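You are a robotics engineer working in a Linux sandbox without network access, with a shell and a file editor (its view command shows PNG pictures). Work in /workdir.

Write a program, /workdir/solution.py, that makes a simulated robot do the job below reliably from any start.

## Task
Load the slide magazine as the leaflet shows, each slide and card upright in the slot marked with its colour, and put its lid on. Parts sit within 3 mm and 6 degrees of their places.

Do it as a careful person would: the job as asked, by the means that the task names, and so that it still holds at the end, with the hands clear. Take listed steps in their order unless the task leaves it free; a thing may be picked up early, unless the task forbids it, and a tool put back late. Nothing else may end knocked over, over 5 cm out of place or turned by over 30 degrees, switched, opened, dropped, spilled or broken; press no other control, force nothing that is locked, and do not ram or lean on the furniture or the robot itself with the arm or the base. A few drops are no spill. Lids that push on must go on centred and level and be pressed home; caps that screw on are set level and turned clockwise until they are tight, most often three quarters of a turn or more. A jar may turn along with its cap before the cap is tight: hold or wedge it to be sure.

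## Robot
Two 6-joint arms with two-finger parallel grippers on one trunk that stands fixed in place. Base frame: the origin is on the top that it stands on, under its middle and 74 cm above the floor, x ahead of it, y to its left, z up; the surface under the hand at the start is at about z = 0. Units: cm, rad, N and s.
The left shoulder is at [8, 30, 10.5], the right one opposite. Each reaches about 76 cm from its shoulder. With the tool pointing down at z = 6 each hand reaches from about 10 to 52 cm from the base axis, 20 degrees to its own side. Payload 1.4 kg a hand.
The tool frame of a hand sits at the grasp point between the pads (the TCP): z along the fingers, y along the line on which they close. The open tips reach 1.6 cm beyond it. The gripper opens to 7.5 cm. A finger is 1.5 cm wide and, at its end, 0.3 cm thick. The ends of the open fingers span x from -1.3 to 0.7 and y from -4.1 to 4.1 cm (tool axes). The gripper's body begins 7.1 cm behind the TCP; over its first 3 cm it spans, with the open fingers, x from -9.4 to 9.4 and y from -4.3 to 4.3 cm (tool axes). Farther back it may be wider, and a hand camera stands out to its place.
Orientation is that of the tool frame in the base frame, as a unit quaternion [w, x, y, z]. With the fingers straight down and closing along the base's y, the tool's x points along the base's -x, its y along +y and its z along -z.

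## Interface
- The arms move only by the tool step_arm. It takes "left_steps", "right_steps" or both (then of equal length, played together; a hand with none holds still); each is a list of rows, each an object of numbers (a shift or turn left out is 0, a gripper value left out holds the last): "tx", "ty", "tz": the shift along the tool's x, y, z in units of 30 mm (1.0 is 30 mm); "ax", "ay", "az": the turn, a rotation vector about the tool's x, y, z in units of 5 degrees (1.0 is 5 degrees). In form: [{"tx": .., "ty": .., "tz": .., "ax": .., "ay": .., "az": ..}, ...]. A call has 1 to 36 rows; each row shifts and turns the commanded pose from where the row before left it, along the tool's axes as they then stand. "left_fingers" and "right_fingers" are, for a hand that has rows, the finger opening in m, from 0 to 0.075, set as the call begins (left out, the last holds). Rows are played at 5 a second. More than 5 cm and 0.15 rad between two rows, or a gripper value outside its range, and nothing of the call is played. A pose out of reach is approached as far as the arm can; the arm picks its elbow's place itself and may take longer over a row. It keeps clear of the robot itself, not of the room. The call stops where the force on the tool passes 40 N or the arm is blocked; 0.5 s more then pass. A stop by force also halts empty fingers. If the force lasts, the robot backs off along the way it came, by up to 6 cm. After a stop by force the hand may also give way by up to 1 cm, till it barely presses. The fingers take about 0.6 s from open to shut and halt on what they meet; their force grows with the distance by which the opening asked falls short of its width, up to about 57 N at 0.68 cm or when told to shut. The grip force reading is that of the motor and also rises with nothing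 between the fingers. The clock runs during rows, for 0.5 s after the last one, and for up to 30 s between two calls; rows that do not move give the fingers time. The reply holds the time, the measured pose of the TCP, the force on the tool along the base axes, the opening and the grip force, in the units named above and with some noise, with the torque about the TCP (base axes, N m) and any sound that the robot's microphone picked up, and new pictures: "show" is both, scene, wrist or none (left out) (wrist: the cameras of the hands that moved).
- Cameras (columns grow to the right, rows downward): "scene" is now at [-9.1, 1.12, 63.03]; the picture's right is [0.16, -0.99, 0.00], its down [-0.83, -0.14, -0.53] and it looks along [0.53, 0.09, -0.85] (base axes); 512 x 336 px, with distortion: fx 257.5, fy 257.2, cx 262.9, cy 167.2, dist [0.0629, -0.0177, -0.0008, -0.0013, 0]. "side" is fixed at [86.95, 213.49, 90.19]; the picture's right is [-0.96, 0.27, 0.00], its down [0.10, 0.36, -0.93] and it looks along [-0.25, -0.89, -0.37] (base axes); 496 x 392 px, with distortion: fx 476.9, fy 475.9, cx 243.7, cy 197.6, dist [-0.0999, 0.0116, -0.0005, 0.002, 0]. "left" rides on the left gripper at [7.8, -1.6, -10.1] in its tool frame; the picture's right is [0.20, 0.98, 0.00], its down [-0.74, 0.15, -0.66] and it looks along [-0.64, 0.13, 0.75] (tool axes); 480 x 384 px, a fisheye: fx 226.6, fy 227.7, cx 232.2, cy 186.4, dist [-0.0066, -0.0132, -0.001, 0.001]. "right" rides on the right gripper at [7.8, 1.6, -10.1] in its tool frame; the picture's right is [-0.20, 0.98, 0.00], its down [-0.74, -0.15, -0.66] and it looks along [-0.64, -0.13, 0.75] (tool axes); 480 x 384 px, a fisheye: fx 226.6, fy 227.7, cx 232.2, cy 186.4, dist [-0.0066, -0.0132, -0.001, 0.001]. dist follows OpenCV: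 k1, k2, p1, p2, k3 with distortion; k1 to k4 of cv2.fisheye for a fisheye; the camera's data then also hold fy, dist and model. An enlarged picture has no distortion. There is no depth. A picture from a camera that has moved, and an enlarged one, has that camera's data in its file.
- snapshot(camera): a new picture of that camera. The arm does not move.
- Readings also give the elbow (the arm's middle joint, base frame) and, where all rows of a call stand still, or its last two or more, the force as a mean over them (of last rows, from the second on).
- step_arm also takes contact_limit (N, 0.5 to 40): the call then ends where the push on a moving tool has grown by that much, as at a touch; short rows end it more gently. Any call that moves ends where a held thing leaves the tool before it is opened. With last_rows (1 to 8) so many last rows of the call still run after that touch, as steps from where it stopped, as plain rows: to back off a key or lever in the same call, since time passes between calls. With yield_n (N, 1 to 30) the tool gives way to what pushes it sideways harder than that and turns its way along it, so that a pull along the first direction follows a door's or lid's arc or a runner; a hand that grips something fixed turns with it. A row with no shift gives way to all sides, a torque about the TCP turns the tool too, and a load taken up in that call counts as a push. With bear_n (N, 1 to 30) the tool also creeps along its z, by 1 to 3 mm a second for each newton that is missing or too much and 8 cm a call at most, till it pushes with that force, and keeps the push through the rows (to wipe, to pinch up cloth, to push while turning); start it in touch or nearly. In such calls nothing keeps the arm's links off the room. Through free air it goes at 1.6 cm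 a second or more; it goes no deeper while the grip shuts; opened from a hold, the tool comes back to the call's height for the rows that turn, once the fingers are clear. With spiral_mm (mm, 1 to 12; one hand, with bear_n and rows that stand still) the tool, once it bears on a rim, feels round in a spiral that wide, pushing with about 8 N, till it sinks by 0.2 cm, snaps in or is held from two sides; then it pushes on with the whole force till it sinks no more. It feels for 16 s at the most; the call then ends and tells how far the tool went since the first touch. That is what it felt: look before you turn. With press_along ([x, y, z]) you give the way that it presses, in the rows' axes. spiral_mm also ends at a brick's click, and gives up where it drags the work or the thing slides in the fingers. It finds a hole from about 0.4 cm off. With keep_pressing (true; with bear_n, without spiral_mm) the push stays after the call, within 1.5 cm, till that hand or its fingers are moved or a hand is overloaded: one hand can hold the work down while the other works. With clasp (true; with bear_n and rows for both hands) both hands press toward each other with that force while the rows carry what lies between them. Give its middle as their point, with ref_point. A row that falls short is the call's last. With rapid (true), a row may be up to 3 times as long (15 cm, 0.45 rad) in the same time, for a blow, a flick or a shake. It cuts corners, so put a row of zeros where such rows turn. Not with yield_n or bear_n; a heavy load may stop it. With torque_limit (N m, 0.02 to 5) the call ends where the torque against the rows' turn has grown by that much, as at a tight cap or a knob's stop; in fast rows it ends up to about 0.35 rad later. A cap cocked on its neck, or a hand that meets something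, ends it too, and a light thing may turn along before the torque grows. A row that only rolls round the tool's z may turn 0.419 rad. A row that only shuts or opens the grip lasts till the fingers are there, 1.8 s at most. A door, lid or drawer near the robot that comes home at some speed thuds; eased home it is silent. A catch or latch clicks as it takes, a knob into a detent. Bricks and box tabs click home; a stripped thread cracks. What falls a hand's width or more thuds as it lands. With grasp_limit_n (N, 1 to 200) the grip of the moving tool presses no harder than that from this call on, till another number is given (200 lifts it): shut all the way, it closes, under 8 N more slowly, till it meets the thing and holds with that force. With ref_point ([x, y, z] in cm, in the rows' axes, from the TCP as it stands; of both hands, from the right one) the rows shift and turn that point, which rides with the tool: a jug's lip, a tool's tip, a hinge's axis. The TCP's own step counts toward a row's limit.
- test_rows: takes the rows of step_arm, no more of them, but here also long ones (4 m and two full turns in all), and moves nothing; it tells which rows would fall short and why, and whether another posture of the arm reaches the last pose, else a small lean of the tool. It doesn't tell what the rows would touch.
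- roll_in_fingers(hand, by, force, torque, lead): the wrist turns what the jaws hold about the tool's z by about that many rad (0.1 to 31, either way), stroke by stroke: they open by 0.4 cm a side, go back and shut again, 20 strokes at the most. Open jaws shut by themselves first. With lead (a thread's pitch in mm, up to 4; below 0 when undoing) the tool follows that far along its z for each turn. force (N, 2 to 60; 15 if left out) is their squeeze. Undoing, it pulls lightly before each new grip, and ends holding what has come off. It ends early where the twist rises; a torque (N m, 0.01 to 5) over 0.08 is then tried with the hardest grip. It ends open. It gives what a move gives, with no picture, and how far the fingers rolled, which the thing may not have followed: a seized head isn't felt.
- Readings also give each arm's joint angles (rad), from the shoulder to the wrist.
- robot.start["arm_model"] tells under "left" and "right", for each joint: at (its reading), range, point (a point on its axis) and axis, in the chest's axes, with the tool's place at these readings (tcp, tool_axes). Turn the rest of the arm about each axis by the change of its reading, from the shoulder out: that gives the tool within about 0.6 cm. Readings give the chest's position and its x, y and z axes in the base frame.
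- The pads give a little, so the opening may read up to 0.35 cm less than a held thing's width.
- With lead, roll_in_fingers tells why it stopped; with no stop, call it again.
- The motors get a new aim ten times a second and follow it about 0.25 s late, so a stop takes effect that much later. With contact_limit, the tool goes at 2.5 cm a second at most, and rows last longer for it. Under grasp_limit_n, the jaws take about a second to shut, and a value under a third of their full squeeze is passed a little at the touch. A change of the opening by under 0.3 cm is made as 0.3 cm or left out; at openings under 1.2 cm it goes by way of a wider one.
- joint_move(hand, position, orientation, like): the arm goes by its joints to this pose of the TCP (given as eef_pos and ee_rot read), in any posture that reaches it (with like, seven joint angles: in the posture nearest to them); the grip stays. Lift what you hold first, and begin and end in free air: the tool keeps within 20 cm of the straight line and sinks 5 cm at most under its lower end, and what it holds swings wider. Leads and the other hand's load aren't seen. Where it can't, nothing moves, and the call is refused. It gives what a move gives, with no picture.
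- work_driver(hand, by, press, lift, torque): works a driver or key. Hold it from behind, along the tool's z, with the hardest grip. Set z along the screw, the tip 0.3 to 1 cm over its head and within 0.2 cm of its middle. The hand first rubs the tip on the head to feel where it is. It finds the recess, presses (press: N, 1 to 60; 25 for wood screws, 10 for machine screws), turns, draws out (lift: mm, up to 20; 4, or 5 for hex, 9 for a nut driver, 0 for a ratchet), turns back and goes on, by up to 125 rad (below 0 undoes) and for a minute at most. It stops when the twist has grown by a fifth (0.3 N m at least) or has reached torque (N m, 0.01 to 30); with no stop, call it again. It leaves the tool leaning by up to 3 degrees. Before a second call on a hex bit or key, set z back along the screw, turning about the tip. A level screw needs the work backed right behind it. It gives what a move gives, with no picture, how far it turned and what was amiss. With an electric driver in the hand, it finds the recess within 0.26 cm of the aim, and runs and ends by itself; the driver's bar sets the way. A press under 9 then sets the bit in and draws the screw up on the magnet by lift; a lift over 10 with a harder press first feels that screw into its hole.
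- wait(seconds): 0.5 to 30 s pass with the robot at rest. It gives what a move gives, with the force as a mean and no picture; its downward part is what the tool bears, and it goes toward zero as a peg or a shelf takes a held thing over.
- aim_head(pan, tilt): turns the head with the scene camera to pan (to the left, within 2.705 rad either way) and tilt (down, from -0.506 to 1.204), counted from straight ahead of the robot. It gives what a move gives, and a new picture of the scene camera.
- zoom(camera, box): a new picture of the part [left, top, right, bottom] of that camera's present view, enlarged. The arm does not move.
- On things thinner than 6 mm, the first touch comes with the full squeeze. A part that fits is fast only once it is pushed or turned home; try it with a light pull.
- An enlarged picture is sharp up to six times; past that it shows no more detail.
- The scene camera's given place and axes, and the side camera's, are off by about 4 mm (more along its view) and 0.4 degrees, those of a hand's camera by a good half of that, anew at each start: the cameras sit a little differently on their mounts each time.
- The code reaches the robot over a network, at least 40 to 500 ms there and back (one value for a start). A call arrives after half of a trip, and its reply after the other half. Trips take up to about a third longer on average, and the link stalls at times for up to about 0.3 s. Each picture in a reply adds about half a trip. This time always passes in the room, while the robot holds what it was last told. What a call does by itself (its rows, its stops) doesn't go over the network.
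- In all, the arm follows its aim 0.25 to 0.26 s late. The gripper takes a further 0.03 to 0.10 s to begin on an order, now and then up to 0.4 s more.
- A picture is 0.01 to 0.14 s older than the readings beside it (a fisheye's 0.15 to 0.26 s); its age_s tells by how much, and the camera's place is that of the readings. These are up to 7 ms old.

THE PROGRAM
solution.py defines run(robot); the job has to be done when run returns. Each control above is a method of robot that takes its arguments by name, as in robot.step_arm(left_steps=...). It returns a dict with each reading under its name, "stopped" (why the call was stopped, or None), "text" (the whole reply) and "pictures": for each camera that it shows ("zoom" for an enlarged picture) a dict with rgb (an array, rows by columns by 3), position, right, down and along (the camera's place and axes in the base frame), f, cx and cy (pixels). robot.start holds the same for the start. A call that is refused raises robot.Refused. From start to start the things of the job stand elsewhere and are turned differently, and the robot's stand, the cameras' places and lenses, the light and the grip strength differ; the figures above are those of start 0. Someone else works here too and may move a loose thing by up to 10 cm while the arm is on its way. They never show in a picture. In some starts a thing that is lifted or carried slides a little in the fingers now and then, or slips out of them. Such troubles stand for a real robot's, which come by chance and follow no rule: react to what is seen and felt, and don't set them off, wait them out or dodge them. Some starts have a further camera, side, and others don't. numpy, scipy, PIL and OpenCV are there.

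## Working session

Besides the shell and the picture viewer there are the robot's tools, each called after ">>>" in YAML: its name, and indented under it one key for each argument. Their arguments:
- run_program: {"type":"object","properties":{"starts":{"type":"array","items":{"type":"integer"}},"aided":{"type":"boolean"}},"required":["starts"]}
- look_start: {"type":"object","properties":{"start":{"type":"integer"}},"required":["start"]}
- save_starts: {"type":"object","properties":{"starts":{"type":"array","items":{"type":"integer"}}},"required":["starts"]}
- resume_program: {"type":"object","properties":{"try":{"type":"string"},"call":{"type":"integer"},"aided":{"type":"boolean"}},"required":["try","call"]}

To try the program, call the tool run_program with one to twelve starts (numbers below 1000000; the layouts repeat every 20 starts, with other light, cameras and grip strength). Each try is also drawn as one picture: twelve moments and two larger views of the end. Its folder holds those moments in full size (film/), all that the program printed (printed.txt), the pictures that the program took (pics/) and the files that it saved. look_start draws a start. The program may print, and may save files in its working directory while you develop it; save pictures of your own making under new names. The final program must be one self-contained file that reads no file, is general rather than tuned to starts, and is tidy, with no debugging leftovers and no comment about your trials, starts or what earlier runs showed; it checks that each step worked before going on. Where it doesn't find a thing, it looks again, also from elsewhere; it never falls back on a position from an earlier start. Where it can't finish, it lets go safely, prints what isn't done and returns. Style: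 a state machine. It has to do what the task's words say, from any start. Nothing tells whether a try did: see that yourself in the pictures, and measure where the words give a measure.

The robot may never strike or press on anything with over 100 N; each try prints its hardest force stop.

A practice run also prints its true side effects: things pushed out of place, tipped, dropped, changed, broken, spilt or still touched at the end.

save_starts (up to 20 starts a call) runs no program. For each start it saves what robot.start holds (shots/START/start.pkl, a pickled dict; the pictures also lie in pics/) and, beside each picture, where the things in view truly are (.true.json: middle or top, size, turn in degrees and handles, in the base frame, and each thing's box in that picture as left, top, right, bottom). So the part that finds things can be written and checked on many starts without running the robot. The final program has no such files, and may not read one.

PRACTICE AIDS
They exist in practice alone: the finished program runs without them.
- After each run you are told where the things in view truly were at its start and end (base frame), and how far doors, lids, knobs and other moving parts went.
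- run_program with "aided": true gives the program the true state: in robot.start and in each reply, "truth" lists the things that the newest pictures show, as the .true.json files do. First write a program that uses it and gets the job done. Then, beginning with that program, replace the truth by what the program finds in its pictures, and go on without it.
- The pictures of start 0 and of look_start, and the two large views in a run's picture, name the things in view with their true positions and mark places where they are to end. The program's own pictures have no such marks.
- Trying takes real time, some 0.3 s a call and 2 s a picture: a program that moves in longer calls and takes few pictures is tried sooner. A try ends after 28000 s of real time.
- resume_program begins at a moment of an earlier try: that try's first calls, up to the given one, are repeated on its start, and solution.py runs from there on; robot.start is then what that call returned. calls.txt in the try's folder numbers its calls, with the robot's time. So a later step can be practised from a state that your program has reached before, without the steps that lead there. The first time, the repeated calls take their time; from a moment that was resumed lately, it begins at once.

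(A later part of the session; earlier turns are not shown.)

```bash
cd /workdir/runs/030_start2912; awk '/^\[3[5-9] /{f=1} /^\[87 /{f=0} f' log.txt | grep -v " W " | cut -c1-215
```

```text
[35 82s]   #13   brown    s=0.82 c=0.80 n=23 d=[-0.05 -0.03  0.01 -0.11  0.39  0.01] sd=[0.12 0.05 0.1 ] x2=1
[35 82s] CARRY left brown op=0.2 off=[-12.61 -11.44   6.21  -0.71   0.03  -6.98]
[35 82s]     route 0.0s len 1.11/1.02 floor [-0.2  0.2] -0.2 things 3.5
[37 86s]   #15   brown    s=0.85 c=0.78 n=23 d=[ 0.   -0.01  0.01 -0.    0.02 -0.04] sd=[0.07 0.03 0.06] x2=0
[38 86s]   #17   magazine s=0.83 c=0.94 n=168 d=[-0.03  0.06  0.01  0.1   0.02 -0.04] sd=[0.14 0.15 0.07] x2=0
[38 86s] ALIGN left brown op=0.2 off=[-0.1  -0.74  6.63 -0.08  0.11  0.15]
[40 91s]   #19   brown    s=0.84 c=0.75 n=23 d=[ 0.   -0.    0.    0.01 -0.01  0.01] sd=[0.06 0.03 0.06] x2=0
[41 91s]   #21   magazine s=0.83 c=0.94 n=148 d=[ 0.04  0.04 -0.04  0.04  0.01  0.01] sd=[0.11 0.12 0.05] x2=1
[42 95s]     nudge [ 0.07 -0.13  0.11 -0.09 -0.23  0.21] -> [-0.02  0.01  0.14  0.12  0.13 -0.49] [ -2  -2   1   0  -2 -17] lag [  2  14  20 -19 -10   3] [  5  11   5  -8  -3 -10] [1.1, 0.8, 0.9]
[42 95s] INSERT left brown op=0.2 off=[-0.01  0.06  2.85  0.84  0.18 -0.49]
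[43 98s]     dip 1.25 [-0.01  0.1   2.85  0.84  0.18 -0.49] -> [ 0.   -0.    2.12 -0.2  -0.   -0.58] [ 0 19  0 -1  0 -2] lag [  5  11   5  -8  -3 -10] [ 3 30  5 -7 -3 -3] [-17  17] [-2.3, 1.5, 4.1]
[44 100s]     dip 0.80 [ 0.   -0.    2.12 -0.2  -0.   -0.58] -> [ 0.01  0.    2.11 -0.23 -0.01 -0.6 ] [ 0  1 -1  0  0  0] lag [ 3 30  5 -7 -3 -3] [ 3 37  6 -7 -3 -3] [-17  17] [-2.3, 1.3, 4.7]
[45 100s]   #23   brown    s=0.84 c=0.72 n=23 d=[ 0.01 -0.    0.    0.01 -0.05  0.01] sd=[0.06 0.03 0.06] x2=0
[46 100s]   #25   magazine s=0.81 c=0.93 n=147 d=[ 0.01 -0.01 -0.03 -0.04  0.01 -0.08] sd=[0.1  0.1  0.05] x2=1
[47 104s] ALIGN left brown op=0.2 off=[-0.02 -0.05  3.69 -0.59 -0.04 -0.51]
[49 106s]   #27   brown    s=0.81 c=0.71 n=23 d=[-0.   -0.01  0.01  0.   -0.01 -0.01] sd=[0.06 0.03 0.06] x2=0
[50 106s]   #29   magazine s=0.83 c=0.92 n=146 d=[-0.01  0.02  0.    0.08  0.    0.11] sd=[0.11 0.11 0.05] x2=0
[51 110s]     nudge [-0.45  0.14 -0.57  1.    1.46 -0.02] -> [ 0.21 -0.01 -0.41  0.44  0.12  0.2 ] [ -3  -4   1 -23   4   0] lag [  2  -3  24 -39  -5   6] [  5 -27   6  -7  14   5] [1.6, -0.9, -0.4]
[52 112s]     nudge [ 0.21 -0.01 -0.41  0.44  0.12  0.2 ] -> [ 0.17  0.02  0.12  0.17 -0.35  0.2 ] [  0 -14   1   4  -2   0] lag [  5 -27   6  -7  14   5] [  3 -24   5  16 -13   6] [3.5, -0.6, 0.6]
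[53 113s]     nudge [ 0.17  0.02  0.12  0.17 -0.35  0.2 ] -> [ 0.03 -0.06  0.07  0.25  0.14 -0.7 ] [  1   1   0   0  -5 -16] lag [  3 -24   5  16 -13   6] [  2  -9   6   6 -13 -12] [0.8, -0.6, -0.3]
[53 113s] INSERT left brown op=0.2 off=[ 0.02  0.14  2.78  0.75  0.27 -0.7 ]
[54 115s]     dip 1.18 [ 0.01  0.18  2.78  0.75  0.27 -0.7 ] -> [-0.    0.1   2.15 -0.16  0.12 -0.68] [ 0 17 -2  1  0  0] lag [  2  -9   6   6 -13 -12] [ 2 30  7  5 -5 -5] [-17  17] [-2.3, 1.8, 3.3]
[55 117s]     dip 0.80 [-0.    0.1   2.15 -0.16  0.12 -0.68] -> [ 0.    0.1   2.14 -0.18  0.16 -0.7 ] [1 0 0 0 1 0] lag [ 2 30  7  5 -5 -5] [ 2 37  7  5 -6 -5] [-17  17] [-2.4, 1.7, 5.3]
[56 117s]   #31   brown    s=0.81 c=0.72 n=23 d=[ 0.01 -0.   -0.    0.   -0.03  0.01] sd=[0.06 0.03 0.06] x2=0
[57 117s]   #33   magazine s=0.83 c=0.92 n=147 d=[-0.06 -0.05  0.   -0.1   0.08 -0.1 ] sd=[0.11 0.11 0.05] x2=1
[58 122s] ALIGN left brown op=0.2 off=[ 0.01  0.18  3.83 -0.21  0.11 -0.57]
[60 124s]   #35   brown    s=0.79 c=0.73 n=21 d=[ 0.   -0.    0.    0.01 -0.02  0.  ] sd=[0.06 0.03 0.06] x2=0
[61 124s]   #37   magazine s=0.83 c=0.91 n=148 d=[ 0.07  0.07 -0.01  0.04  0.05 -0.02] sd=[0.11 0.11 0.05] x2=1
[62 128s]     nudge [-0.04 -0.23 -0.58  0.3   0.41 -0.07] -> [-0.05  0.02 -0.47  0.49  0.7  -0.73] [ -9  -4   1  -1  -2 -19] lag [  0   0  18 -14 -11   4] [ -3 -27   6  -7  -3 -10] [1.5, -1.5, -0.8]
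[63 129s]     nudge [-0.05  0.02 -0.47  0.49  0.7  -0.73] -> [-0.   -0.   -0.28  0.33  0.43 -0.72] [ 0 -5  0  0  0  0] lag [ -3 -27   6  -7  -3 -10] [ -3 -34   7  -6  -3  -5] [2.9, -1.4, -0.4]
[64 130s]     nudge [-0.   -0.   -0.28  0.33  0.43 -0.72] -> [ 0.02 -0.01 -0.    0.15  0.11 -0.72] [ 0 -7  0  0  0  0] lag [ -3 -34   7  -6  -3  -5] [ -3 -33   6  -7  -3  -5] [1.6, -1.1, -0.2]
[64 130s] INSERT left brown op=0.2 off=[-0.02  0.1   2.71  0.84  0.21 -0.72]
[65 133s]     dip 1.11 [-0.02  0.14  2.71  0.84  0.21 -0.72] -> [-0.01  0.07  2.15  0.02  0.11 -0.74] [ 1 15 -1  0  1  0] lag [ -3 -33   6  -7  -3  -5] [-3 30  7 -7 -4 -5] [-17  17] [-1.8, 0.3, 4.3]
[66 135s]     dip 0.80 [-0.01  0.07  2.15  0.02  0.11 -0.74] -> [-0.    0.07  2.13 -0.04  0.14 -0.77] [ 0  1 -1  1  1  0] lag [-3 30  7 -7 -4 -5] [-4 36  8 -8 -5 -5] [-17  17] [-3.3, 1.4, 3.7]
[67 135s]   #39   brown    s=0.71 c=0.72 n=23 d=[ 0.   -0.   -0.    0.01 -0.02 -0.  ] sd=[0.05 0.03 0.05] x2=0
[68 135s]   #41   magazine s=0.83 c=0.92 n=147 d=[-0.06 -0.02  0.01 -0.07  0.06  0.02] sd=[0.11 0.11 0.05] x2=0
[69 139s] ALIGN left brown op=0.2 off=[ 0.18  0.21  3.93  0.14 -2.16 -0.82]
[71 141s]   #43   brown    s=0.83 c=0.72 n=24 d=[-0.02  0.    0.01 -0.01  0.14  0.01] sd=[0.14 0.03 0.13] x2=0
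[72 141s]   #45   magazine s=0.83 c=0.92 n=147 d=[-0.01 -0.01 -0.   -0.02  0.02  0.18] sd=[0.13 0.11 0.05] x2=0
[73 145s]     nudge [ 0.01  0.01 -0.63  0.38  0.54  0.35] -> [-0.02  0.08 -0.55  0.36  0.67  0.08] [-2 -3  1  0 -2 -8] lag [  1  -1  19 -17  11   2] [  3 -30   8  -8   9 -15] [0.8, -0.3, -0.2]
[74 147s]     nudge [-0.02  0.08 -0.55  0.36  0.67  0.08] -> [-0.01  0.09 -0.54  0.35  0.64  0.09] [0 0 0 0 0 0] lag [  3 -30   8  -8   9 -15] [  3 -30   7  -7   7  -5] [1.7, -1.7, 0.1]
[75 148s]     nudge [-0.01  0.09 -0.54  0.35  0.64  0.09] -> [-0.06  0.07 -0.3   0.21  0.62 -0.35] [ 0 -7  0  0 -4 -9] lag [  3 -30   7  -7   7  -5] [  3 -24   7  -7  -9  -6] [1.7, -1.0, 0.5]
[76 150s]     nudge [-0.06  0.07 -0.3   0.21  0.62 -0.35] -> [-0.03  0.06 -0.28  0.1   0.53 -0.13] [-1  0 -1  1 -1  4] lag [  3 -24   7  -7  -9  -6] [  4 -32   8  -8  -4  12] [1.9, -0.7, -0.8]
[77 151s]     nudge [-0.03  0.06 -0.28  0.1   0.53 -0.13] -> [ 0.03 -0.01  0.22 -0.28 -0.15 -0.18] [  1 -14   2  -1   0   0] lag [  4 -32   8  -8  -4  12] [  2 -25   6  -6  -5   5] [3.2, -2.0, 0.5]
[77 151s] INSERT left brown op=0.2 off=[-0.03  0.08  2.93  1.32  0.04 -0.17]
[78 153s]     dip 1.33 [-0.03  0.14  2.93  1.32  0.04 -0.17] -> [-0.05 -0.    1.93 -0.11 -0.18 -0.13] [-1 26 -2  0  0  0] lag [  2 -25   6  -6  -5   5] [ 3 24  7 -7 -5  5] [-17  19] [-1.4, 1.1, 2.8]
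[79 156s]     dip 0.80 [-0.05 -0.    1.93 -0.11 -0.18 -0.13] -> [-0.05 -0.11  1.18 -1.16 -0.23 -0.15] [ 1 19  0 -1  2  0] lag [ 3 24  7 -7 -5  5] [ 2 19  7 -5 -7  5] [-17  19] [0.9, 0.5, 1.3]
[80 156s]   #47   brown    s=0.79 c=0.68 n=16 d=[ 0.    0.    0.    0.02  0.01 -0.01] sd=[0.11 0.03 0.1 ] x2=0
[81 156s]   #49   magazine s=0.81 c=0.93 n=142 d=[-0.02 -0.04 -0.01 -0.07 -0.03  0.08] sd=[0.11 0.11 0.05] x2=0
[81 156s] RELEASE left brown op=0.2 off=[ 0.05  0.02  1.16 -1.1  -0.1  -0.21]
[83 161s] INSPECT left brown op=1.0 off=[0. 0. 0. 0. 0. 0.]
[83 161s]     route 0.0s len 0.26/0.26 floor [1.8 1.8] 1.8 things 3.0
[85 163s]   #51   magazine s=0.82 c=0.93 n=146 d=[-0.09 -0.1   0.03 -0.09  0.07  0.16] sd=[0.12 0.13 0.06] x2=1
[86 163s]   #53   brown    s=0.72 c=0.69 n=23 d=[ 0.01  0.01 -0.01 -0.61 -0.14 -0.05] sd=[0.08 0.06 0.05] x2=0
[86 163s] CHOOSE left brown op=1.0 off=[-0.    0.   -0.07 -0.27 -0.79  0.1 ] DONE
[86 163s] APPROACH left grey op=1.0 grip=[  0.85   0.     3.13 171.67   0.   -54.13] cost=0.93 q=[0.01 0.62 1.25 0.8  1.97 0.67]
[86 163s]     route 0.0s len 1.01/1.01 floor [1.7 1.7] 1.4 things 2.4
[88 169s]   #55   rack     s=0.74 c=0.48 n=235 d=[ 0.19 -0.   -0.03  0.28  0.07 -0.09] sd=[0.17 0.21 0.14] x2=4
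[88 169s]   #57   grey     s=0.82 c=0.61 n=27 d=[ 0.03 -0.01  0.    0.05  0.09  0.08] sd=[0.17 0.05 0.04] x2=0
[89 175s] GRASP left grey op=2.4
[90 175s]   #58   rack     s=0.64 c=0.31 n=154 d=[ 0.11  0.05 -0.09  0.06 -0.15  0.05] sd=[0.11 0.11 0.07] x2=3
[90 175s]   #60   grey     s=0.86 c=0.62 n=24 d=[ 0.01 -0.01 -0.   -0.09 -0.14 -0.02] sd=[0.09 0.04 0.04] x2=0
[91 180s]     nudge [-0.18 -0.   -1.04  0.15  1.04 -0.31] -> [-0.06  0.01 -0.84  0.07  0.72 -0.35] [-1 -2 -4 -1 -2 -1] lag [ -3   2   5  -9  -9 -10] [ -2 -36   9 -19  -3  -4] [3.2, -0.3, 0.6]
[92 182s]     nudge [-0.06  0.01 -0.84  0.07  0.72 -0.35] -> [-0.08  0.01 -0.65  0.08  0.57 -0.36] [ 0 -4  0  1  0  0] lag [ -2 -36   9 -19  -3  -4] [ -2 -29   8  -9  -3  -4] [3.8, 0.3, 0.4]
[93 184s]     nudge [-0.08  0.01 -0.65  0.08  0.57 -0.36] -> [-0.09  0.07 -0.63  0.07  0.56 -0.29] [-1 -1  0  0  0  0] lag [ -2 -29   8  -9  -3  -4] [ -1 -29   8  -8  -3  15] [4.3, 0.7, 0.4]
[96 189s]   #61   grey     s=0.87 c=0.75 n=21 d=[-0.16 -0.    0.15 -0.01  0.33  0.05] sd=[0.12 0.03 0.1 ] x2=4
[96 189s] CARRY left grey op=0.24 off=[-23.49  -2.57   6.63   0.     0.52  -7.09]
[96 189s]     route 0.0s len 1.13/1.03 floor [0.2 0.2] 0.2 things 1.9
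[98 193s]   #63   grey     s=0.88 c=0.76 n=21 d=[-0.02 -0.    0.01 -0.03  0.08  0.03] sd=[0.06 0.03 0.06] x2=0
[99 193s]   #65   magazine s=0.84 c=0.94 n=158 d=[ 0.1   0.01  0.01  0.06  0.06 -0.3 ] sd=[0.14 0.14 0.07] x2=1
[99 193s] ALIGN left grey op=0.24 off=[-0.09 -0.72  6.31 -0.59 -0.17  0.58]
[101 198s]   #67   grey     s=0.78 c=0.61 n=19 d=[-0.01 -0.    0.   -0.03  0.03 -0.07] sd=[0.06 0.03 0.05] x2=0
[102 198s]   #69   magazine s=0.83 c=0.95 n=146 d=[ 0.05  0.05 -0.03  0.01 -0.03  0.03] sd=[0.11 0.12 0.05] x2=1
[102 198s] INSERT left grey op=0.24 off=[0.02 0.14 2.53 0.97 0.3  0.01]
[103 203s]     dip 0.92 [0.01 0.18 2.53 0.97 0.3  0.01] -> [-0.12  0.04  1.88 -0.07  0.23 -0.01] [-3 17  0 -1  1 -4] lag [  2  12  19 -14  12   5] [ 5 25  9 -6  6  9] [-17  18] [-0.8, 1.9, 1.9]
[104 205s]     dip 0.78 [-0.12  0.04  1.88 -0.07  0.23 -0.01] -> [-0.13 -0.07  1.06 -1.22  0.19 -0.04] [ 0 22  0 -2  2  0] lag [ 5 25  9 -6  6  9] [ 2 17  9 -4  4  5] [-17  18] [-0.7, 1.3, 1.0]
[105 205s]   #71   grey     s=0.70 c=0.71 n=12 d=[-0.    0.    0.    0.01 -0.01 -0.02] sd=[0.06 0.03 0.05] x2=0
[106 205s]   #73   magazine s=0.83 c=0.94 n=139 d=[-0.01  0.01 -0.   -0.03 -0.03  0.02] sd=[0.1  0.1  0.04] x2=0
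[106 205s] RELEASE left grey op=0.24 off=[-0.    0.02  1.01 -1.27  0.27 -0.07]
[108 211s] INSPECT left grey op=0.84 off=[0. 0. 0. 0. 0. 0.]
[108 211s]     route 0.0s len 0.23/0.23 floor [0.5 1.8] 0.5 things 1.8
[110 212s]     creep [-0.05 -0.13 -0.04]
[110 212s]   #75   magazine s=0.81 c=0.92 n=137 d=[ 0.02 -0.01  0.    0.    0.03 -0.02] sd=[0.12 0.13 0.06] x2=0
[111 212s]   #77   grey     s=0.71 c=0.74 n=18 d=[-0.03  0.01  0.01 -0.2  -0.24  0.02] sd=[0.08 0.06 0.05] x2=0
[111 212s] CHOOSE left grey op=0.84 off=[-0.01  0.02 -0.02  0.17 -0.77 -0.01] DONE
[111 212s] APPROACH left pink op=0.84 grip=[  0.73   0.     3.15 173.87   0.   -46.59] cost=0.90 q=[0.12 0.45 1.48 0.85 1.96 0.8 ]
[111 212s]     route 0.0s len 0.91/0.91 floor [1.8 1.7] 1.5 things 2.4
[113 218s]   #79   rack     s=0.76 c=0.39 n=222 d=[-0.07  0.01  0.01  0.09 -0.06  0.03] sd=[0.14 0.16 0.09] x2=1
[113 218s]   #81   pink     s=0.81 c=0.57 n=28 d=[ 0.03 -0.01  0.    0.09  0.05 -0.11] sd=[0.16 0.06 0.04] x2=0
[114 224s] GRASP left pink op=2.36
[115 224s]   #82   rack     s=0.66 c=0.35 n=149 d=[ 0.06  0.02 -0.05  0.03 -0.05  0.16] sd=[0.1  0.11 0.06] x2=1
[115 224s]   #84   pink     s=0.83 c=0.50 n=26 d=[ 0.02 -0.01 -0.01 -0.16  0.03  0.01] sd=[0.08 0.05 0.04] x2=0
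[116 229s]     nudge [-0.11  0.03 -0.58  0.18  0.51 -0.42] -> [-0.06 -0.01 -0.5  -0.11  0.23  0.11] [ 0 -1 -2  1 -1 11] lag [-11   9   8  -7 -16 -12] [ -3 -31   9  -8  -4   8] [2.2, -0.5, -0.6]
[117 230s]     nudge [-0.06 -0.01 -0.5  -0.11  0.23  0.11] -> [-0.02 -0.04  0.07 -0.17 -0.49 -0.03] [  0 -14   1   0   0  -2] lag [ -3 -31   9  -8  -4   8] [ -3 -29   8  -7  -4 -14] [1.4, -0.6, 0.2]
[120 235s]   #85   pink     s=0.86 c=0.76 n=24 d=[-0.13 -0.01  0.06 -0.07  0.53  0.02] sd=[0.11 0.03 0.1 ] x2=2
[120 235s] CARRY left pink op=0.2 off=[-15.81  -2.76   6.64   0.7    0.9   -6.96]
[120 235s]     route 0.0s len 0.87/0.75 floor [0.2 0.2] 0.2 things 1.8
[122 240s]   #87   pink     s=0.85 c=0.70 n=24 d=[ 0.01 -0.    0.01  0.   -0.09 -0.  ] sd=[0.06 0.03 0.06] x2=0
[123 240s]   #89   magazine s=0.78 c=0.95 n=165 d=[-0.04 -0.05  0.01  0.03  0.01 -0.09] sd=[0.14 0.14 0.06] x2=0
[123 240s] ALIGN left pink op=0.2 off=[-0.07 -0.61  6.39 -0.22 -0.12  0.51]
[125 245s]   #91   pink     s=0.79 c=0.53 n=24 d=[-0.   -0.    0.   -0.02 -0.06 -0.02] sd=[0.06 0.03 0.06] x2=0
[126 245s]   #93   magazine s=0.84 c=0.94 n=146 d=[-0.    0.06 -0.    0.07  0.03 -0.03] sd=[0.11 0.11 0.05] x2=0
[127 249s]     nudge [-0.08 -0.14 -0.23  0.    0.26  0.07] -> [ 0.06  0.18 -0.07  0.55 -0.12  0.05] [-2 -4  2 -1 11 -5] lag [  1  10  20 -15   7   3] [  4 -19   7  -7  10 -11] [1.7, -0.4, 0.1]
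[128 250s]     nudge [ 0.06  0.18 -0.07  0.55 -0.12  0.05] -> [-0.    0.03 -0.14  0.03  0.08  0.31] [ -1   1  -1   1 -11   5] lag [  4 -19   7  -7  10 -11] [  4 -10   8  -7  -8  10] [0.4, -0.1, 0.0]
[128 250s] INSERT left pink op=0.2 off=[-0.03  0.05  2.55  0.93  0.16  0.31]
[129 252s]     dip 0.93 [-0.04  0.1   2.55  0.93  0.16  0.31] -> [-0.04  0.02  2.14  0.27  0.17  0.27] [ 1 11  0  0  2  0] lag [  4 -10   8  -7  -8  10] [ 2 30  8 -8 -7  5] [-18  17] [-1.1, 1.7, 4.7]
[130 254s]     dip 0.77 [-0.04  0.02  2.14  0.27  0.17  0.27] -> [-0.09  0.    2.12  0.23  0.16  0.33] [-1  1  0  0  0  0] lag [ 2 30  8 -8 -7  5] [ 3 36  9 -8 -5  5] [-18  17] [-4.7, 2.6, 4.2]
[131 254s]     creep [-0.02 -0.13 -0.04]
[131 254s]   #95   pink     s=0.78 c=0.56 n=25 d=[ 0.    0.   -0.   -0.03 -0.08 -0.03] sd=[0.06 0.03 0.06] x2=0
[132 254s]   #97   magazine s=0.82 c=0.94 n=147 d=[-0.05 -0.02 -0.02 -0.02  0.02  0.06] sd=[0.1  0.1  0.05] x2=1
[133 259s] ALIGN left pink op=0.2 off=[-0.04  0.12  3.87  0.52  0.07  0.24]
[135 261s]   #99   pink     s=0.74 c=0.53 n=24 d=[ 0.   -0.   -0.   -0.01 -0.08 -0.01] sd=[0.06 0.03 0.06] x2=0
[136 261s]   #101   magazine s=0.83 c=0.94 n=147 d=[0.01 0.02 0.02 0.04 0.05 0.04] sd=[0.1  0.11 0.05] x2=0
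[137 265s]     nudge [-0.11 -0.07 -0.25  0.36  0.45 -0.07] -> [-0.    0.06 -0.19  0.24  0.1   0.52] [-3 -4  3 -2  3  8] lag [  1   6  24 -22  -5   5] [  4 -20   6  -6  16   5] [1.3, -0.9, 0.0]
[137 265s] INSERT left pink op=0.2 off=[-0.05  0.04  2.49  0.78  0.31  0.51]
[138 267s]     dip 0.88 [-0.07  0.07  2.49  0.78  0.31  0.51] -> [-0.11 -0.06  1.71 -0.44  0.37  0.5 ] [ 1 22 -1  0  5  0] lag [  4 -20   6  -6  16   5] [ 2 18  7 -6  3  5] [-18  17] [-0.9, 0.5, 1.3]
[139 269s]     dip 0.71 [-0.11 -0.06  1.71 -0.44  0.37  0.5 ] -> [-0.15 -0.05  1.03 -1.2   0.25  0.54] [-1 19 -1 -4  0  0] lag [ 2 18  7 -6  3  5] [ 3 17  8 -1  2  5] [-18  17] [-0.4, 0.5, 1.8]
[140 269s]   #103   pink     s=0.74 c=0.63 n=16 d=[-0.    0.    0.    0.01 -0.02 -0.01] sd=[0.05 0.03 0.05] x2=0
[141 269s]   #105   magazine s=0.83 c=0.95 n=144 d=[ 0.03 -0.01 -0.01 -0.04 -0.03 -0.02] sd=[0.1  0.1  0.05] x2=0
[141 269s] RELEASE left pink op=0.2 off=[-0.06  0.04  1.01 -1.26  0.4   0.53]
[143 274s] INSPECT left pink op=1.0 off=[0. 0. 0. 0. 0. 0.]
[143 274s]     route 0.0s len 0.18/0.18 floor [2.  1.8] 1.8 things 3.1
[145 276s]   #107   magazine s=0.82 c=0.94 n=146 d=[ 0.02 -0.01  0.02  0.02  0.05 -0.03] sd=[0.12 0.12 0.05] x2=0
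< truncated lines 124-371 >
[352 700s]   #307   white    s=0.72 c=0.54 n=24 d=[ 0.    0.   -0.    0.01 -0.01 -0.04] sd=[0.06 0.03 0.06] x2=0
[353 700s]   #309   magazine s=0.83 c=0.85 n=143 d=[ 0.09  0.03 -0.02  0.03  0.04 -0.15] sd=[0.11 0.11 0.05] x2=1
[353 700s] INSERT left white op=0.24 off=[ 0.11 -0.04  2.64 -0.9  -0.14  0.29]
[354 705s]     dip 0.96 [ 0.11 -0.08  2.64 -0.9  -0.14  0.29] -> [0.12 0.11 1.84 0.49 0.29 0.2 ] [-2 24  1 -1 -1 -4] lag [  7   5  32 -25  -9   8] [ 6 14 13 -9 -5  9] [-22   9] [0.3, 0.3, 0.8]
[355 707s]     dip 0.64 [0.12 0.11 1.84 0.49 0.29 0.2 ] -> [0.12 0.11 1.34 1.14 0.47 0.2 ] [ 0 16  0 -4  0  0] lag [ 6 14 13 -9 -5  9] [ 4 13 13 -5 -5  5] [-22   9] [0.2, 0.5, 1.1]
[356 708s]     dip 0.34 [0.12 0.11 1.34 1.14 0.47 0.2 ] -> [0.1  0.13 1.02 1.62 0.61 0.19] [ 0 10  0 -1  0  0] lag [ 4 13 13 -5 -5  5] [ 4 14 13 -3 -5  5] [-22   9] [-0.5, 0.6, 1.3]
[357 708s]   #311   white    s=0.69 c=0.63 n=15 d=[ 0.   -0.    0.   -0.01  0.02 -0.06] sd=[0.05 0.03 0.06] x2=0
[358 708s]   #313   magazine s=0.82 c=0.84 n=131 d=[-0.01 -0.02 -0.01 -0.02  0.05  0.  ] sd=[0.1  0.1  0.05] x2=0
[358 708s] RELEASE left white op=0.24 off=[ 0.05 -0.02  1.    1.6   0.5   0.17]
[360 713s] INSPECT left white op=0.84 off=[0. 0. 0. 0. 0. 0.]
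[360 713s]     route 0.0s len 0.13/0.13 floor [1.2 1.7] 1.2 things 1.9
[362 715s]   #315   magazine s=0.86 c=0.93 n=129 d=[-0.11  0.03  0.03  0.09  0.03  0.2 ] sd=[0.11 0.12 0.05] x2=2
[363 715s]   #317   white    s=0.84 c=0.69 n=20 d=[-0.02  0.02 -0.01 -0.4   0.04 -0.12] sd=[0.07 0.06 0.05] x2=0
[363 715s] CHOOSE left white op=0.84 off=[-0.01  0.04 -0.06 -0.36  0.56  0.04] DONE
[363 715s] APPROACH left blue op=0.84 grip=[ -0.6    0.     3.16   0.   155.    -0.  ] cost=0.79 q=[ 1.16  0.11  1.95  0.83  1.21 -0.95]
[363 715s]     route 0.1s len 2.57/2.53 floor [1.6 0.4] 0.4 things 2.2
[365 724s]   #319   rack     s=0.70 c=0.93 n=133 d=[ 0.1   0.12  0.13  0.34 -0.42 -0.22] sd=[0.13 0.13 0.06] x2=6
[365 724s]   #321   blue     s=0.82 c=0.63 n=29 d=[-0.02 -0.02  0.   -0.07 -0.05  0.07] sd=[0.17 0.06 0.04] x2=0
[366 729s] GRASP left blue op=2.44
[367 729s]   #322   rack     s=0.61 c=0.85 n=101 d=[ 0.02  0.02  0.07  0.01 -0.29  0.09] sd=[0.11 0.1  0.05] x2=3
[367 729s]   #324   blue     s=0.79 c=0.55 n=27 d=[ 0.05 -0.    0.03 -0.14 -0.03 -0.03] sd=[0.08 0.04 0.04] x2=1
[368 732s]     nudge [-0.11  0.19 -0.05  0.22  0.19 -0.04] -> [ 0.06 -0.14  0.01 -0.51 -0.39  0.16] [  2  -2   2 -17   5   5] lag [ 17  11  23 -24  -3  10] [  2   6  11 -16  -8   1] [0.7, 0.5, 0.8]
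[369 734s]     nudge [ 0.06 -0.14  0.01 -0.51 -0.39  0.16] -> [-0.04  0.07 -0.02 -0.04 -0.17  0.14] [0 0 0 9 0 0] lag [  2   6  11 -16  -8   1] [ 2  5 10  4 -6  1] [-0.8, 0.2, 0.1]
[372 739s]   #325   blue     s=0.86 c=0.63 n=23 d=[ 0.01  0.01  0.02  0.02 -0.1  -0.03] sd=[0.11 0.03 0.09] x2=0
[372 739s] CARRY left blue op=0.24 off=[ -29.84    2.84    6.4    -0.48    0.79 -173.26]
[372 739s]     route 0.1s len 2.52/2.48 floor [-0.   0.2] -0.0 things 1.8
[374 747s]   #327   blue     s=0.82 c=0.59 n=23 d=[-0.01  0.01  0.01 -0.02  0.07  0.01] sd=[0.06 0.03 0.06] x2=0
[375 747s]   #329   magazine s=0.86 c=0.88 n=139 d=[-0.03 -0.09 -0.03 -0.09  0.03 -0.04] sd=[0.14 0.14 0.06] x2=1
[375 747s] ALIGN left blue op=0.24 off=[-0.23  0.42  6.6  -0.17  0.23 -0.53]
[377 752s]   #331   blue     s=0.82 c=0.52 n=22 d=[-0.    0.01  0.01 -0.   -0.02  0.01] sd=[0.06 0.03 0.06] x2=0
[378 752s]   #333   magazine s=0.81 c=0.84 n=140 d=[ 0.03  0.01 -0.02  0.02  0.04 -0.  ] sd=[0.11 0.11 0.05] x2=0
[379 755s]     nudge [ 0.17  0.09 -0.03  0.11 -0.22  0.57] -> [ 0.    0.   -0.05 -0.24  0.4  -0.28] [ -3  -1   0   1 -15 -18] lag [  5   5  28 -19  11   7] [  7   5  13 -11  -6 -10] [-1.1, 1.2, 0.2]
[379 755s] INSERT left blue op=0.24 off=[ 0.04 -0.08  2.51 -0.84  0.17 -0.28]
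[380 758s]     dip 0.82 [ 0.03 -0.11  2.51 -0.84  0.17 -0.28] -> [ 0.15 -0.01  1.96  0.14  0.13 -0.2 ] [-1 18  0 -2  5  0] lag [  7   5  13 -11  -6 -10] [  5  17  13  -8 -11  -5] [-22   9] [-2.1, 1.5, 1.9]
[381 760s]     dip 0.63 [ 0.15 -0.01  1.96  0.14  0.13 -0.2 ] -> [ 0.18  0.1   1.39  1.17  0.24 -0.3 ] [ 0 19  0 -2  3 -2] lag [  5  17  13  -8 -11  -5] [ 4 10 13 -6 -9 -3] [-22   9] [-0.5, 0.2, 0.6]
[382 761s]     dip 0.39 [ 0.18  0.1   1.39  1.17  0.24 -0.3 ] -> [ 0.18  0.13  1.14  1.56  0.29 -0.32] [ 0  8  0 -1  1  0] lag [ 4 10 13 -6 -9 -3] [ 4 14 13 -5 -7 -3] [-22   9] [-0.2, 0.2, 0.5]
[383 761s]   #335   blue     s=0.77 c=0.59 n=17 d=[ 0.    0.    0.01 -0.05  0.04 -0.01] sd=[0.05 0.03 0.06] x2=0
[384 761s]   #337   magazine s=0.82 c=0.82 n=135 d=[-0.05 -0.04 -0.   -0.03  0.06 -0.14] sd=[0.1  0.1  0.05] x2=0
[384 761s] RELEASE left blue op=0.24 off=[ 0.09 -0.03  1.14  1.55  0.23 -0.2 ]
[386 766s] INSPECT left blue op=0.84 off=[0. 0. 0. 0. 0. 0.]
[386 766s]     route 0.0s len 0.14/0.14 floor [1.7 1.7] 1.7 things 2.0
[388 768s]   #339   magazine s=0.84 c=0.90 n=129 d=[ 0.    0.03  0.03 -0.03  0.03  0.15] sd=[0.11 0.12 0.05] x2=1
[389 768s]   #341   blue     s=0.62 c=0.66 n=20 d=[ 0.    0.    0.   -0.24  0.07 -0.13] sd=[0.07 0.06 0.05] x2=0
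[389 768s] CHOOSE left blue op=0.84 off=[-0.01  0.03 -0.05 -0.18  0.77  0.02] DONE
[389 768s] APPROACH left yellow op=0.84 grip=[ -0.6    0.     3.16   0.   155.    -0.  ] cost=0.81 q=[ 0.91  0.01  2.06  0.93  1.16 -1.21]
[389 768s]     route 0.1s len 2.77/2.73 floor [1.7 0.4] 0.4 things 2.1
[391 777s]     creep [ 0.12  0.07 -0.  ]
[391 777s]   #343   rack     s=0.75 c=0.88 n=125 d=[ 0.05  0.03  0.06  0.2  -0.12 -0.23] sd=[0.13 0.14 0.07] x2=1
[391 777s]   #345   yellow   s=0.82 c=0.72 n=29 d=[-0.05 -0.02  0.   -0.14 -0.11 -0.06] sd=[0.17 0.05 0.04] x2=1
[392 782s] GRASP left yellow op=2.44
[393 782s]   #346   rack     s=0.64 c=0.79 n=95 d=[ 0.04 -0.01  0.02  0.01  0.01  0.06] sd=[0.11 0.11 0.05] x2=0
[393 782s]   #348   yellow   s=0.80 c=0.64 n=27 d=[ 0.03 -0.01  0.01 -0.02  0.09  0.07] sd=[0.09 0.05 0.04] x2=0
[396 789s]   #349   yellow   s=0.84 c=0.82 n=23 d=[ 0.07 -0.    0.08 -0.05  0.17  0.05] sd=[0.11 0.03 0.09] x2=1
[396 789s] CARRY left yellow op=0.24 off=[ -22.02    3.05    6.48   -0.15    1.2  -174.06]
[396 789s]     route 0.1s len 2.71/2.68 floor [0.1 0.2] 0.1 things 1.8
[398 797s]   #351   yellow   s=0.82 c=0.79 n=23 d=[-0.    0.    0.01 -0.01 -0.   -0.01] sd=[0.06 0.03 0.06] x2=0
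[399 797s]   #353   magazine s=0.85 c=0.88 n=139 d=[ 0.03 -0.06 -0.06 -0.11  0.01 -0.05] sd=[0.14 0.14 0.06] x2=1
[399 797s] ALIGN left yellow op=0.24 off=[-0.19  0.53  6.45  0.17  0.   -0.04]
[401 802s]   #355   yellow   s=0.85 c=0.58 n=23 d=[-0.    0.    0.01  0.03  0.05 -0.01] sd=[0.06 0.03 0.06] x2=0
[402 802s]   #357   magazine s=0.84 c=0.86 n=134 d=[ 0.03  0.02 -0.02  0.05  0.04 -0.02] sd=[0.11 0.11 0.05] x2=0
[402 802s] INSERT left yellow op=0.24 off=[-0.05 -0.11  2.54 -1.02 -0.09  0.01]
[403 806s]     dip 0.85 [-0.04 -0.16  2.54 -1.02 -0.09  0.01] -> [ 0.02 -0.01  1.95  0.07  0.19 -0.08] [-3 19  0 -2  0 -5] lag [  4   6  26 -20  -9  10] [ 7 16 12 -8 -6 11] [-22   8] [-0.3, 0.8, 2.2]
[404 808s]     dip 0.61 [ 0.02 -0.01  1.95  0.07  0.19 -0.08] -> [ 0.04  0.1   1.34  1.12  0.46 -0.01] [-1 20 -1 -1  1  0] lag [ 7 16 12 -8 -6 11] [ 6  7 13 -7 -6  6] [-22   8] [-0.7, 0.5, 0.8]
[405 809s]     dip 0.34 [ 0.04  0.1   1.34  1.12  0.46 -0.01] -> [ 0.03  0.1   1.07  1.48  0.57 -0.02] [ 0  9  0 -3  0  0] lag [ 6  7 13 -7 -6  6] [ 5 10 12 -4 -6  6] [-22   8] [0.2, 1.3, 0.1]
[406 809s]   #359   yellow   s=0.69 c=0.66 n=14 d=[-0.    0.    0.   -0.02 -0.01 -0.05] sd=[0.05 0.03 0.06] x2=0
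[407 809s]   #361   magazine s=0.81 c=0.83 n=133 d=[-0.01 -0.02 -0.02  0.01  0.03 -0.01] sd=[0.1  0.1  0.05] x2=0
[407 809s] RELEASE left yellow op=0.24 off=[-0.11 -0.03  1.05  1.52  1.79  0.02]
[409 814s] INSPECT left yellow op=0.84 off=[0. 0. 0. 0. 0. 0.]
[409 814s]     route 0.0s len 0.14/0.14 floor [1.4 1.7] 1.4 things 2.2
[411 816s]   #363   magazine s=0.85 c=0.89 n=129 d=[-0.04  0.    0.03  0.    0.04  0.13] sd=[0.11 0.12 0.05] x2=1
[412 816s]   #365   yellow   s=0.86 c=0.66 n=20 d=[-0.01  0.01 -0.    0.1   0.01 -0.15] sd=[0.07 0.06 0.05] x2=0
[412 816s] CHOOSE left yellow op=0.84 off=[-0.01  0.   -0.    0.09  0.01 -0.12] DONE
[412 816s] APPROACH left card op=0.84 grip=[  0.73   0.     3.15 173.87   0.   -46.59] cost=0.82 q=[-0.18  0.63  1.28  0.78  1.84  0.52]
[412 816s]     route 0.2s len 1.23/1.22 floor [1.6 0.5] 0.5 things 1.9
[414 822s]   #367   rack     s=0.71 c=0.78 n=122 d=[-0.1  -0.09 -0.05 -0.18 -0.01 -0.38] sd=[0.14 0.14 0.08] x2=2
[414 822s]   #369   card     s=0.76 c=0.67 n=36 d=[ 0.02  0.03 -0.01 -0.27  0.02 -0.05] sd=[0.17 0.05 0.05] x2=0
[415 827s] GRASP left card op=2.44
[416 827s]   #370   rack     s=0.76 c=0.62 n=87 d=[ 0.03 -0.05 -0.05 -0.16 -0.26 -0.  ] sd=[0.11 0.11 0.06] x2=2
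[416 827s]   #372   card     s=0.78 c=0.68 n=32 d=[ 0.01  0.01  0.   -0.11 -0.03 -0.1 ] sd=[0.09 0.04 0.04] x2=0
[417 830s]     nudge [ 0.14 -0.15  0.45  0.17 -0.74  0.11] -> [ 0.08  0.08  0.2   0.94 -0.02 -0.28] [  0   9  -6   3  13 -13] lag [ -9  18  23 -17 -14 -15] [ -2  18  19 -13   9 -10] [-0.1, 0.1, 1.6]
[420 835s]   #373   card     s=0.83 c=0.83 n=24 d=[-0.07  0.01  0.03  0.12  0.61 -0.01] sd=[0.11 0.03 0.09] x2=1
[420 835s] CARRY left card op=0.24 off=[-28.34   0.87   6.94  -0.81   0.97  -7.56]
[420 835s]     route 0.2s len 1.46/1.45 floor [0.5 0.2] 0.2 things 1.8
[422 840s]   #375   card     s=0.80 c=0.80 n=24 d=[-0.   -0.    0.01  0.02  0.05 -0.04] sd=[0.06 0.03 0.05] x2=0
[423 840s]   #377   magazine s=0.84 c=0.90 n=135 d=[-0.02  0.01  0.01  0.03  0.05 -0.01] sd=[0.14 0.14 0.07] x2=0
[423 840s] ALIGN left card op=0.24 off=[-0.04 -0.74  6.4  -0.57 -0.2   0.19]
[425 845s]   #379   card     s=0.80 c=0.62 n=24 d=[-0.   -0.    0.   -0.01 -0.02 -0.01] sd=[0.05 0.03 0.05] x2=0
[426 845s]   #381   magazine s=0.82 c=0.83 n=133 d=[-0.    0.05 -0.02  0.05  0.05 -0.03] sd=[0.11 0.11 0.06] x2=1
[426 845s] INSERT left card op=0.24 off=[0.01 0.09 2.43 0.61 0.46 0.13]
[427 849s]     dip 0.73 [-0.01  0.12  2.43  0.61  0.46  0.13] -> [-0.07 -0.02  1.86 -0.41  0.22  0.03] [-3 17  2 -4 -1 -5] lag [  4  -1  32 -25   9   5] [ 7 16 12 -7  8 11] [-23   9] [-0.2, 1.0, 1.1]
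[428 851s]     dip 0.60 [-0.07 -0.02  1.86 -0.41  0.22  0.03] -> [-0.09 -0.1   1.39 -1.24  0.01  0.1 ] [-1 17 -1 -1  0  0] lag [ 7 16 12 -7  8 11] [ 6 12 13 -6  8  6] [-23   9] [-1.6, -0.6, 0.6]
[429 852s]     dip 0.39 [-0.09 -0.1   1.39 -1.24  0.01  0.1 ] -> [-0.13 -0.15  1.12 -1.67 -0.06  0.18] [-1  9  1 -2  1  0] lag [ 6 12 13 -6  8  6] [ 6 13 12 -4  7  6] [-23   9] [-0.2, 0.4, 0.8]
[430 852s]   #383   card     s=0.76 c=0.70 n=15 d=[ 0.01 -0.    0.01  0.    0.05 -0.  ] sd=[0.05 0.03 0.04] x2=0
[431 852s]   #385   magazine s=0.81 c=0.77 n=131 d=[-0.07 -0.05 -0.03  0.02  0.04  0.04] sd=[0.1  0.1  0.05] x2=1
[431 852s] RELEASE left card op=0.24 off=[ 0.01  0.03  1.09 -1.69  0.09  0.13]
[433 857s] INSPECT left card op=0.88 off=[0. 0. 0. 0. 0. 0.]
[433 857s]     route 0.0s len 0.12/0.12 floor [1.8 1.8] 1.8 things 2.2
[435 859s]   #387   magazine s=0.84 c=0.89 n=124 d=[ 0.09  0.07  0.02  0.08 -0.    0.08] sd=[0.11 0.11 0.05] x2=1
[436 859s]   #389   card     s=0.74 c=0.67 n=31 d=[ 0.02 -0.01 -0.02  0.14 -0.08 -0.01] sd=[0.07 0.06 0.05] x2=0
[436 859s] CHOOSE left card op=0.88 off=[ 0.01 -0.01 -0.01  0.15 -0.06 -0.02] DONE
[436 859s] APPROACH left lid op=0.88 grip=[  0.     0.97   7.54 104.09 104.09 -37.89] cost=0.75 q=[ 0.97  0.68  1.17  1.    0.93 -1.11]
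[436 859s]     route 0.1s len 2.90/2.86 floor [1.5 1.7] 1.5 things 1.9
[438 868s]     creep [ 0.14  0.08 -0.02]
[438 868s]   #391   lid      s=0.81 c=0.98 n=98 d=[-0.05  0.03  0.09 -0.2  -0.12  0.05] sd=[1.22 1.25 0.08] x2=2
[439 871s] GRASP left lid op=4.0
[440 871s]     creep [ 0.13  0.07 -0.05]
[440 871s]   #393   lid      s=0.75 c=0.93 n=78 d=[ 0.26 -0.11  0.16 -0.14 -0.18  0.06] sd=[0.11 0.12 0.07] x2=11
[441 874s]     nudge [-0.19  0.2  -0.13  0.44  0.41 -0.22] -> [-0.01 -0.01 -0.04 -0.01 -0.06  0.  ] [  1  -2   2 -13   4   5] lag [ 15   2  39 -34  17  15] [  4   4  12 -32   4   2] [-2.1, 2.8, -0.8]
[444 879s]   #395   lid      s=0.73 c=0.91 n=72 d=[-0.02 -0.    0.12 -0.05  0.14  0.03] sd=[0.05 0.14 0.1 ] x2=2
[444 879s] CARRY left lid op=1.12 off=[-32.89 -10.34   5.83   0.02   0.31 -84.65]
[444 879s]     route 0.0s len 1.98/1.98 floor [0.4 0.3] 0.3 things 0.7
[446 884s]   #397   lid      s=0.67 c=0.82 n=72 d=[-0.   -0.    0.01 -0.12  0.08 -0.03] sd=[0.03 0.04 0.04] x2=0
[447 884s]   #399   magazine s=0.65 c=0.97 n=35 d=[-0.09  0.01  0.02  0.05 -0.01 -0.04] sd=[0.2  0.22 0.09] x2=0
[447 884s] ALIGN left lid op=1.12 off=[-0.43  0.52  5.05  1.15  0.47 -0.16]
[449 888s]     creep [-0.06  0.07 -0.12]
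[449 888s]   #401   lid      s=0.69 c=0.71 n=72 d=[ 0.01 -0.01  0.   -0.06  0.04 -0.03] sd=[0.03 0.03 0.03] x2=0
[450 888s]   #403   magazine s=0.77 c=0.94 n=28 d=[-0.01 -0.    0.06 -0.    0.02 -0.35] sd=[0.11 0.11 0.07] x2=2
[451 892s]     nudge [-0.5   0.26 -0.59  0.19  1.14  0.38] -> [-0.21  0.02 -0.11 -0.22  0.18  0.11] [ 2 -8 -3 -7 -5  0] lag [  1 -28  17 -31  -7  -6] [ -1 -31  16 -35 -13  -4] [3.0, -0.4, 1.2]
[452 893s]     nudge [-0.21  0.02 -0.11 -0.22  0.18  0.11] -> [ 0.15 -0.05  0.03 -0.31 -0.51  0.02] [  0   1  -1 -11   0  -2] lag [ -1 -31  16 -35 -13  -4] [ -1 -13  14 -29  -6 -10] [1.3, -0.5, 0.2]
[453 895s]     nudge [ 0.15 -0.05  0.03 -0.31 -0.51  0.02] -> [-0.04 -0.01 -0.09 -0.19 -0.15 -0.04] [ 0  0  1  6  0 -1] lag [ -1 -13  14 -29  -6 -10] [ -1 -13  12   8  -6  -4] [0.6, -1.0, -0.1]
[453 895s] INSERT left lid op=1.12 off=[ 0.02 -0.08  1.93 -1.16 -0.4  -0.04]
[454 897s]     dip 0.88 [ 0.02 -0.08  1.93 -1.16 -0.4  -0.04] -> [-0.09  0.12  1.13  0.13  0.25 -0.05] [ 0 23  0  3  0  0] lag [ -1 -13  12   8  -6  -4] [-1 11 12  1 -6 -4] [-25   9] [-1.5, -0.8, 1.4]
[455 899s]     dip 0.68 [-0.09  0.12  1.13  0.13  0.25 -0.05] -> [-0.07  0.01  0.58  0.67  0.56 -0.1 ] [ 0 20  0 -8 -1  0] lag [-1 11 12  1 -6 -4] [-2  9 13 10 -5 -4] [-25   9] [1.0, 0.7, 0.5]
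[456 899s]   #405   lid      s=0.69 c=0.65 n=72 d=[ 0.01  0.03  0.   -0.08 -0.01 -0.06] sd=[0.03 0.03 0.03] x2=1
[457 899s]   #407   magazine s=0.68 c=0.95 n=33 d=[-0.   -0.07 -0.01 -0.06 -0.03  0.06] sd=[0.11 0.1  0.06] x2=1
[457 899s] PRESS left lid op=1.12 off=[-0.04  0.12  0.49  0.66  0.66 -0.22]
[463 910s] RELEASE left lid op=1.12 off=[-0.09  0.1  -0.01  1.36  0.84 -0.37]
[465 912s] INSPECT left lid op=1.84 off=[0. 0. 0. 0. 0. 0.]
[465 912s]     route 0.0s len 0.18/0.18 floor [3.5 4.2] 3.5 things 1.6
[467 914s]   #409   magazine s=0.68 c=0.97 n=51 d=[-0.06 -0.03  0.02 -0.04  0.11 -0.16] sd=[0.16 0.15 0.11] x2=1
[468 914s]   #411   lid      s=0.76 c=0.84 n=89 d=[ 0.02  0.05 -0.06  0.29  0.04 -0.08] sd=[0.05 0.06 0.3 ] x2=1
[468 914s] CHOOSE left lid op=1.84 off=[ 0.01  0.03 -0.07  0.28  0.04 -0.07] DONE
[468 914s] FINISH left lid op=1.84 off=[ 0.01  0.03 -0.07  0.28  0.04 -0.07]
[468 914s]     route 0.0s len 0.99/0.99 floor [ 4.1 11.1] 4.1 things 2.3
[469 920s] PRINT The magazine is loaded and its lid is on.
[469 920s] TRUTH None
[469 920s] END cpu 264.058855283
```

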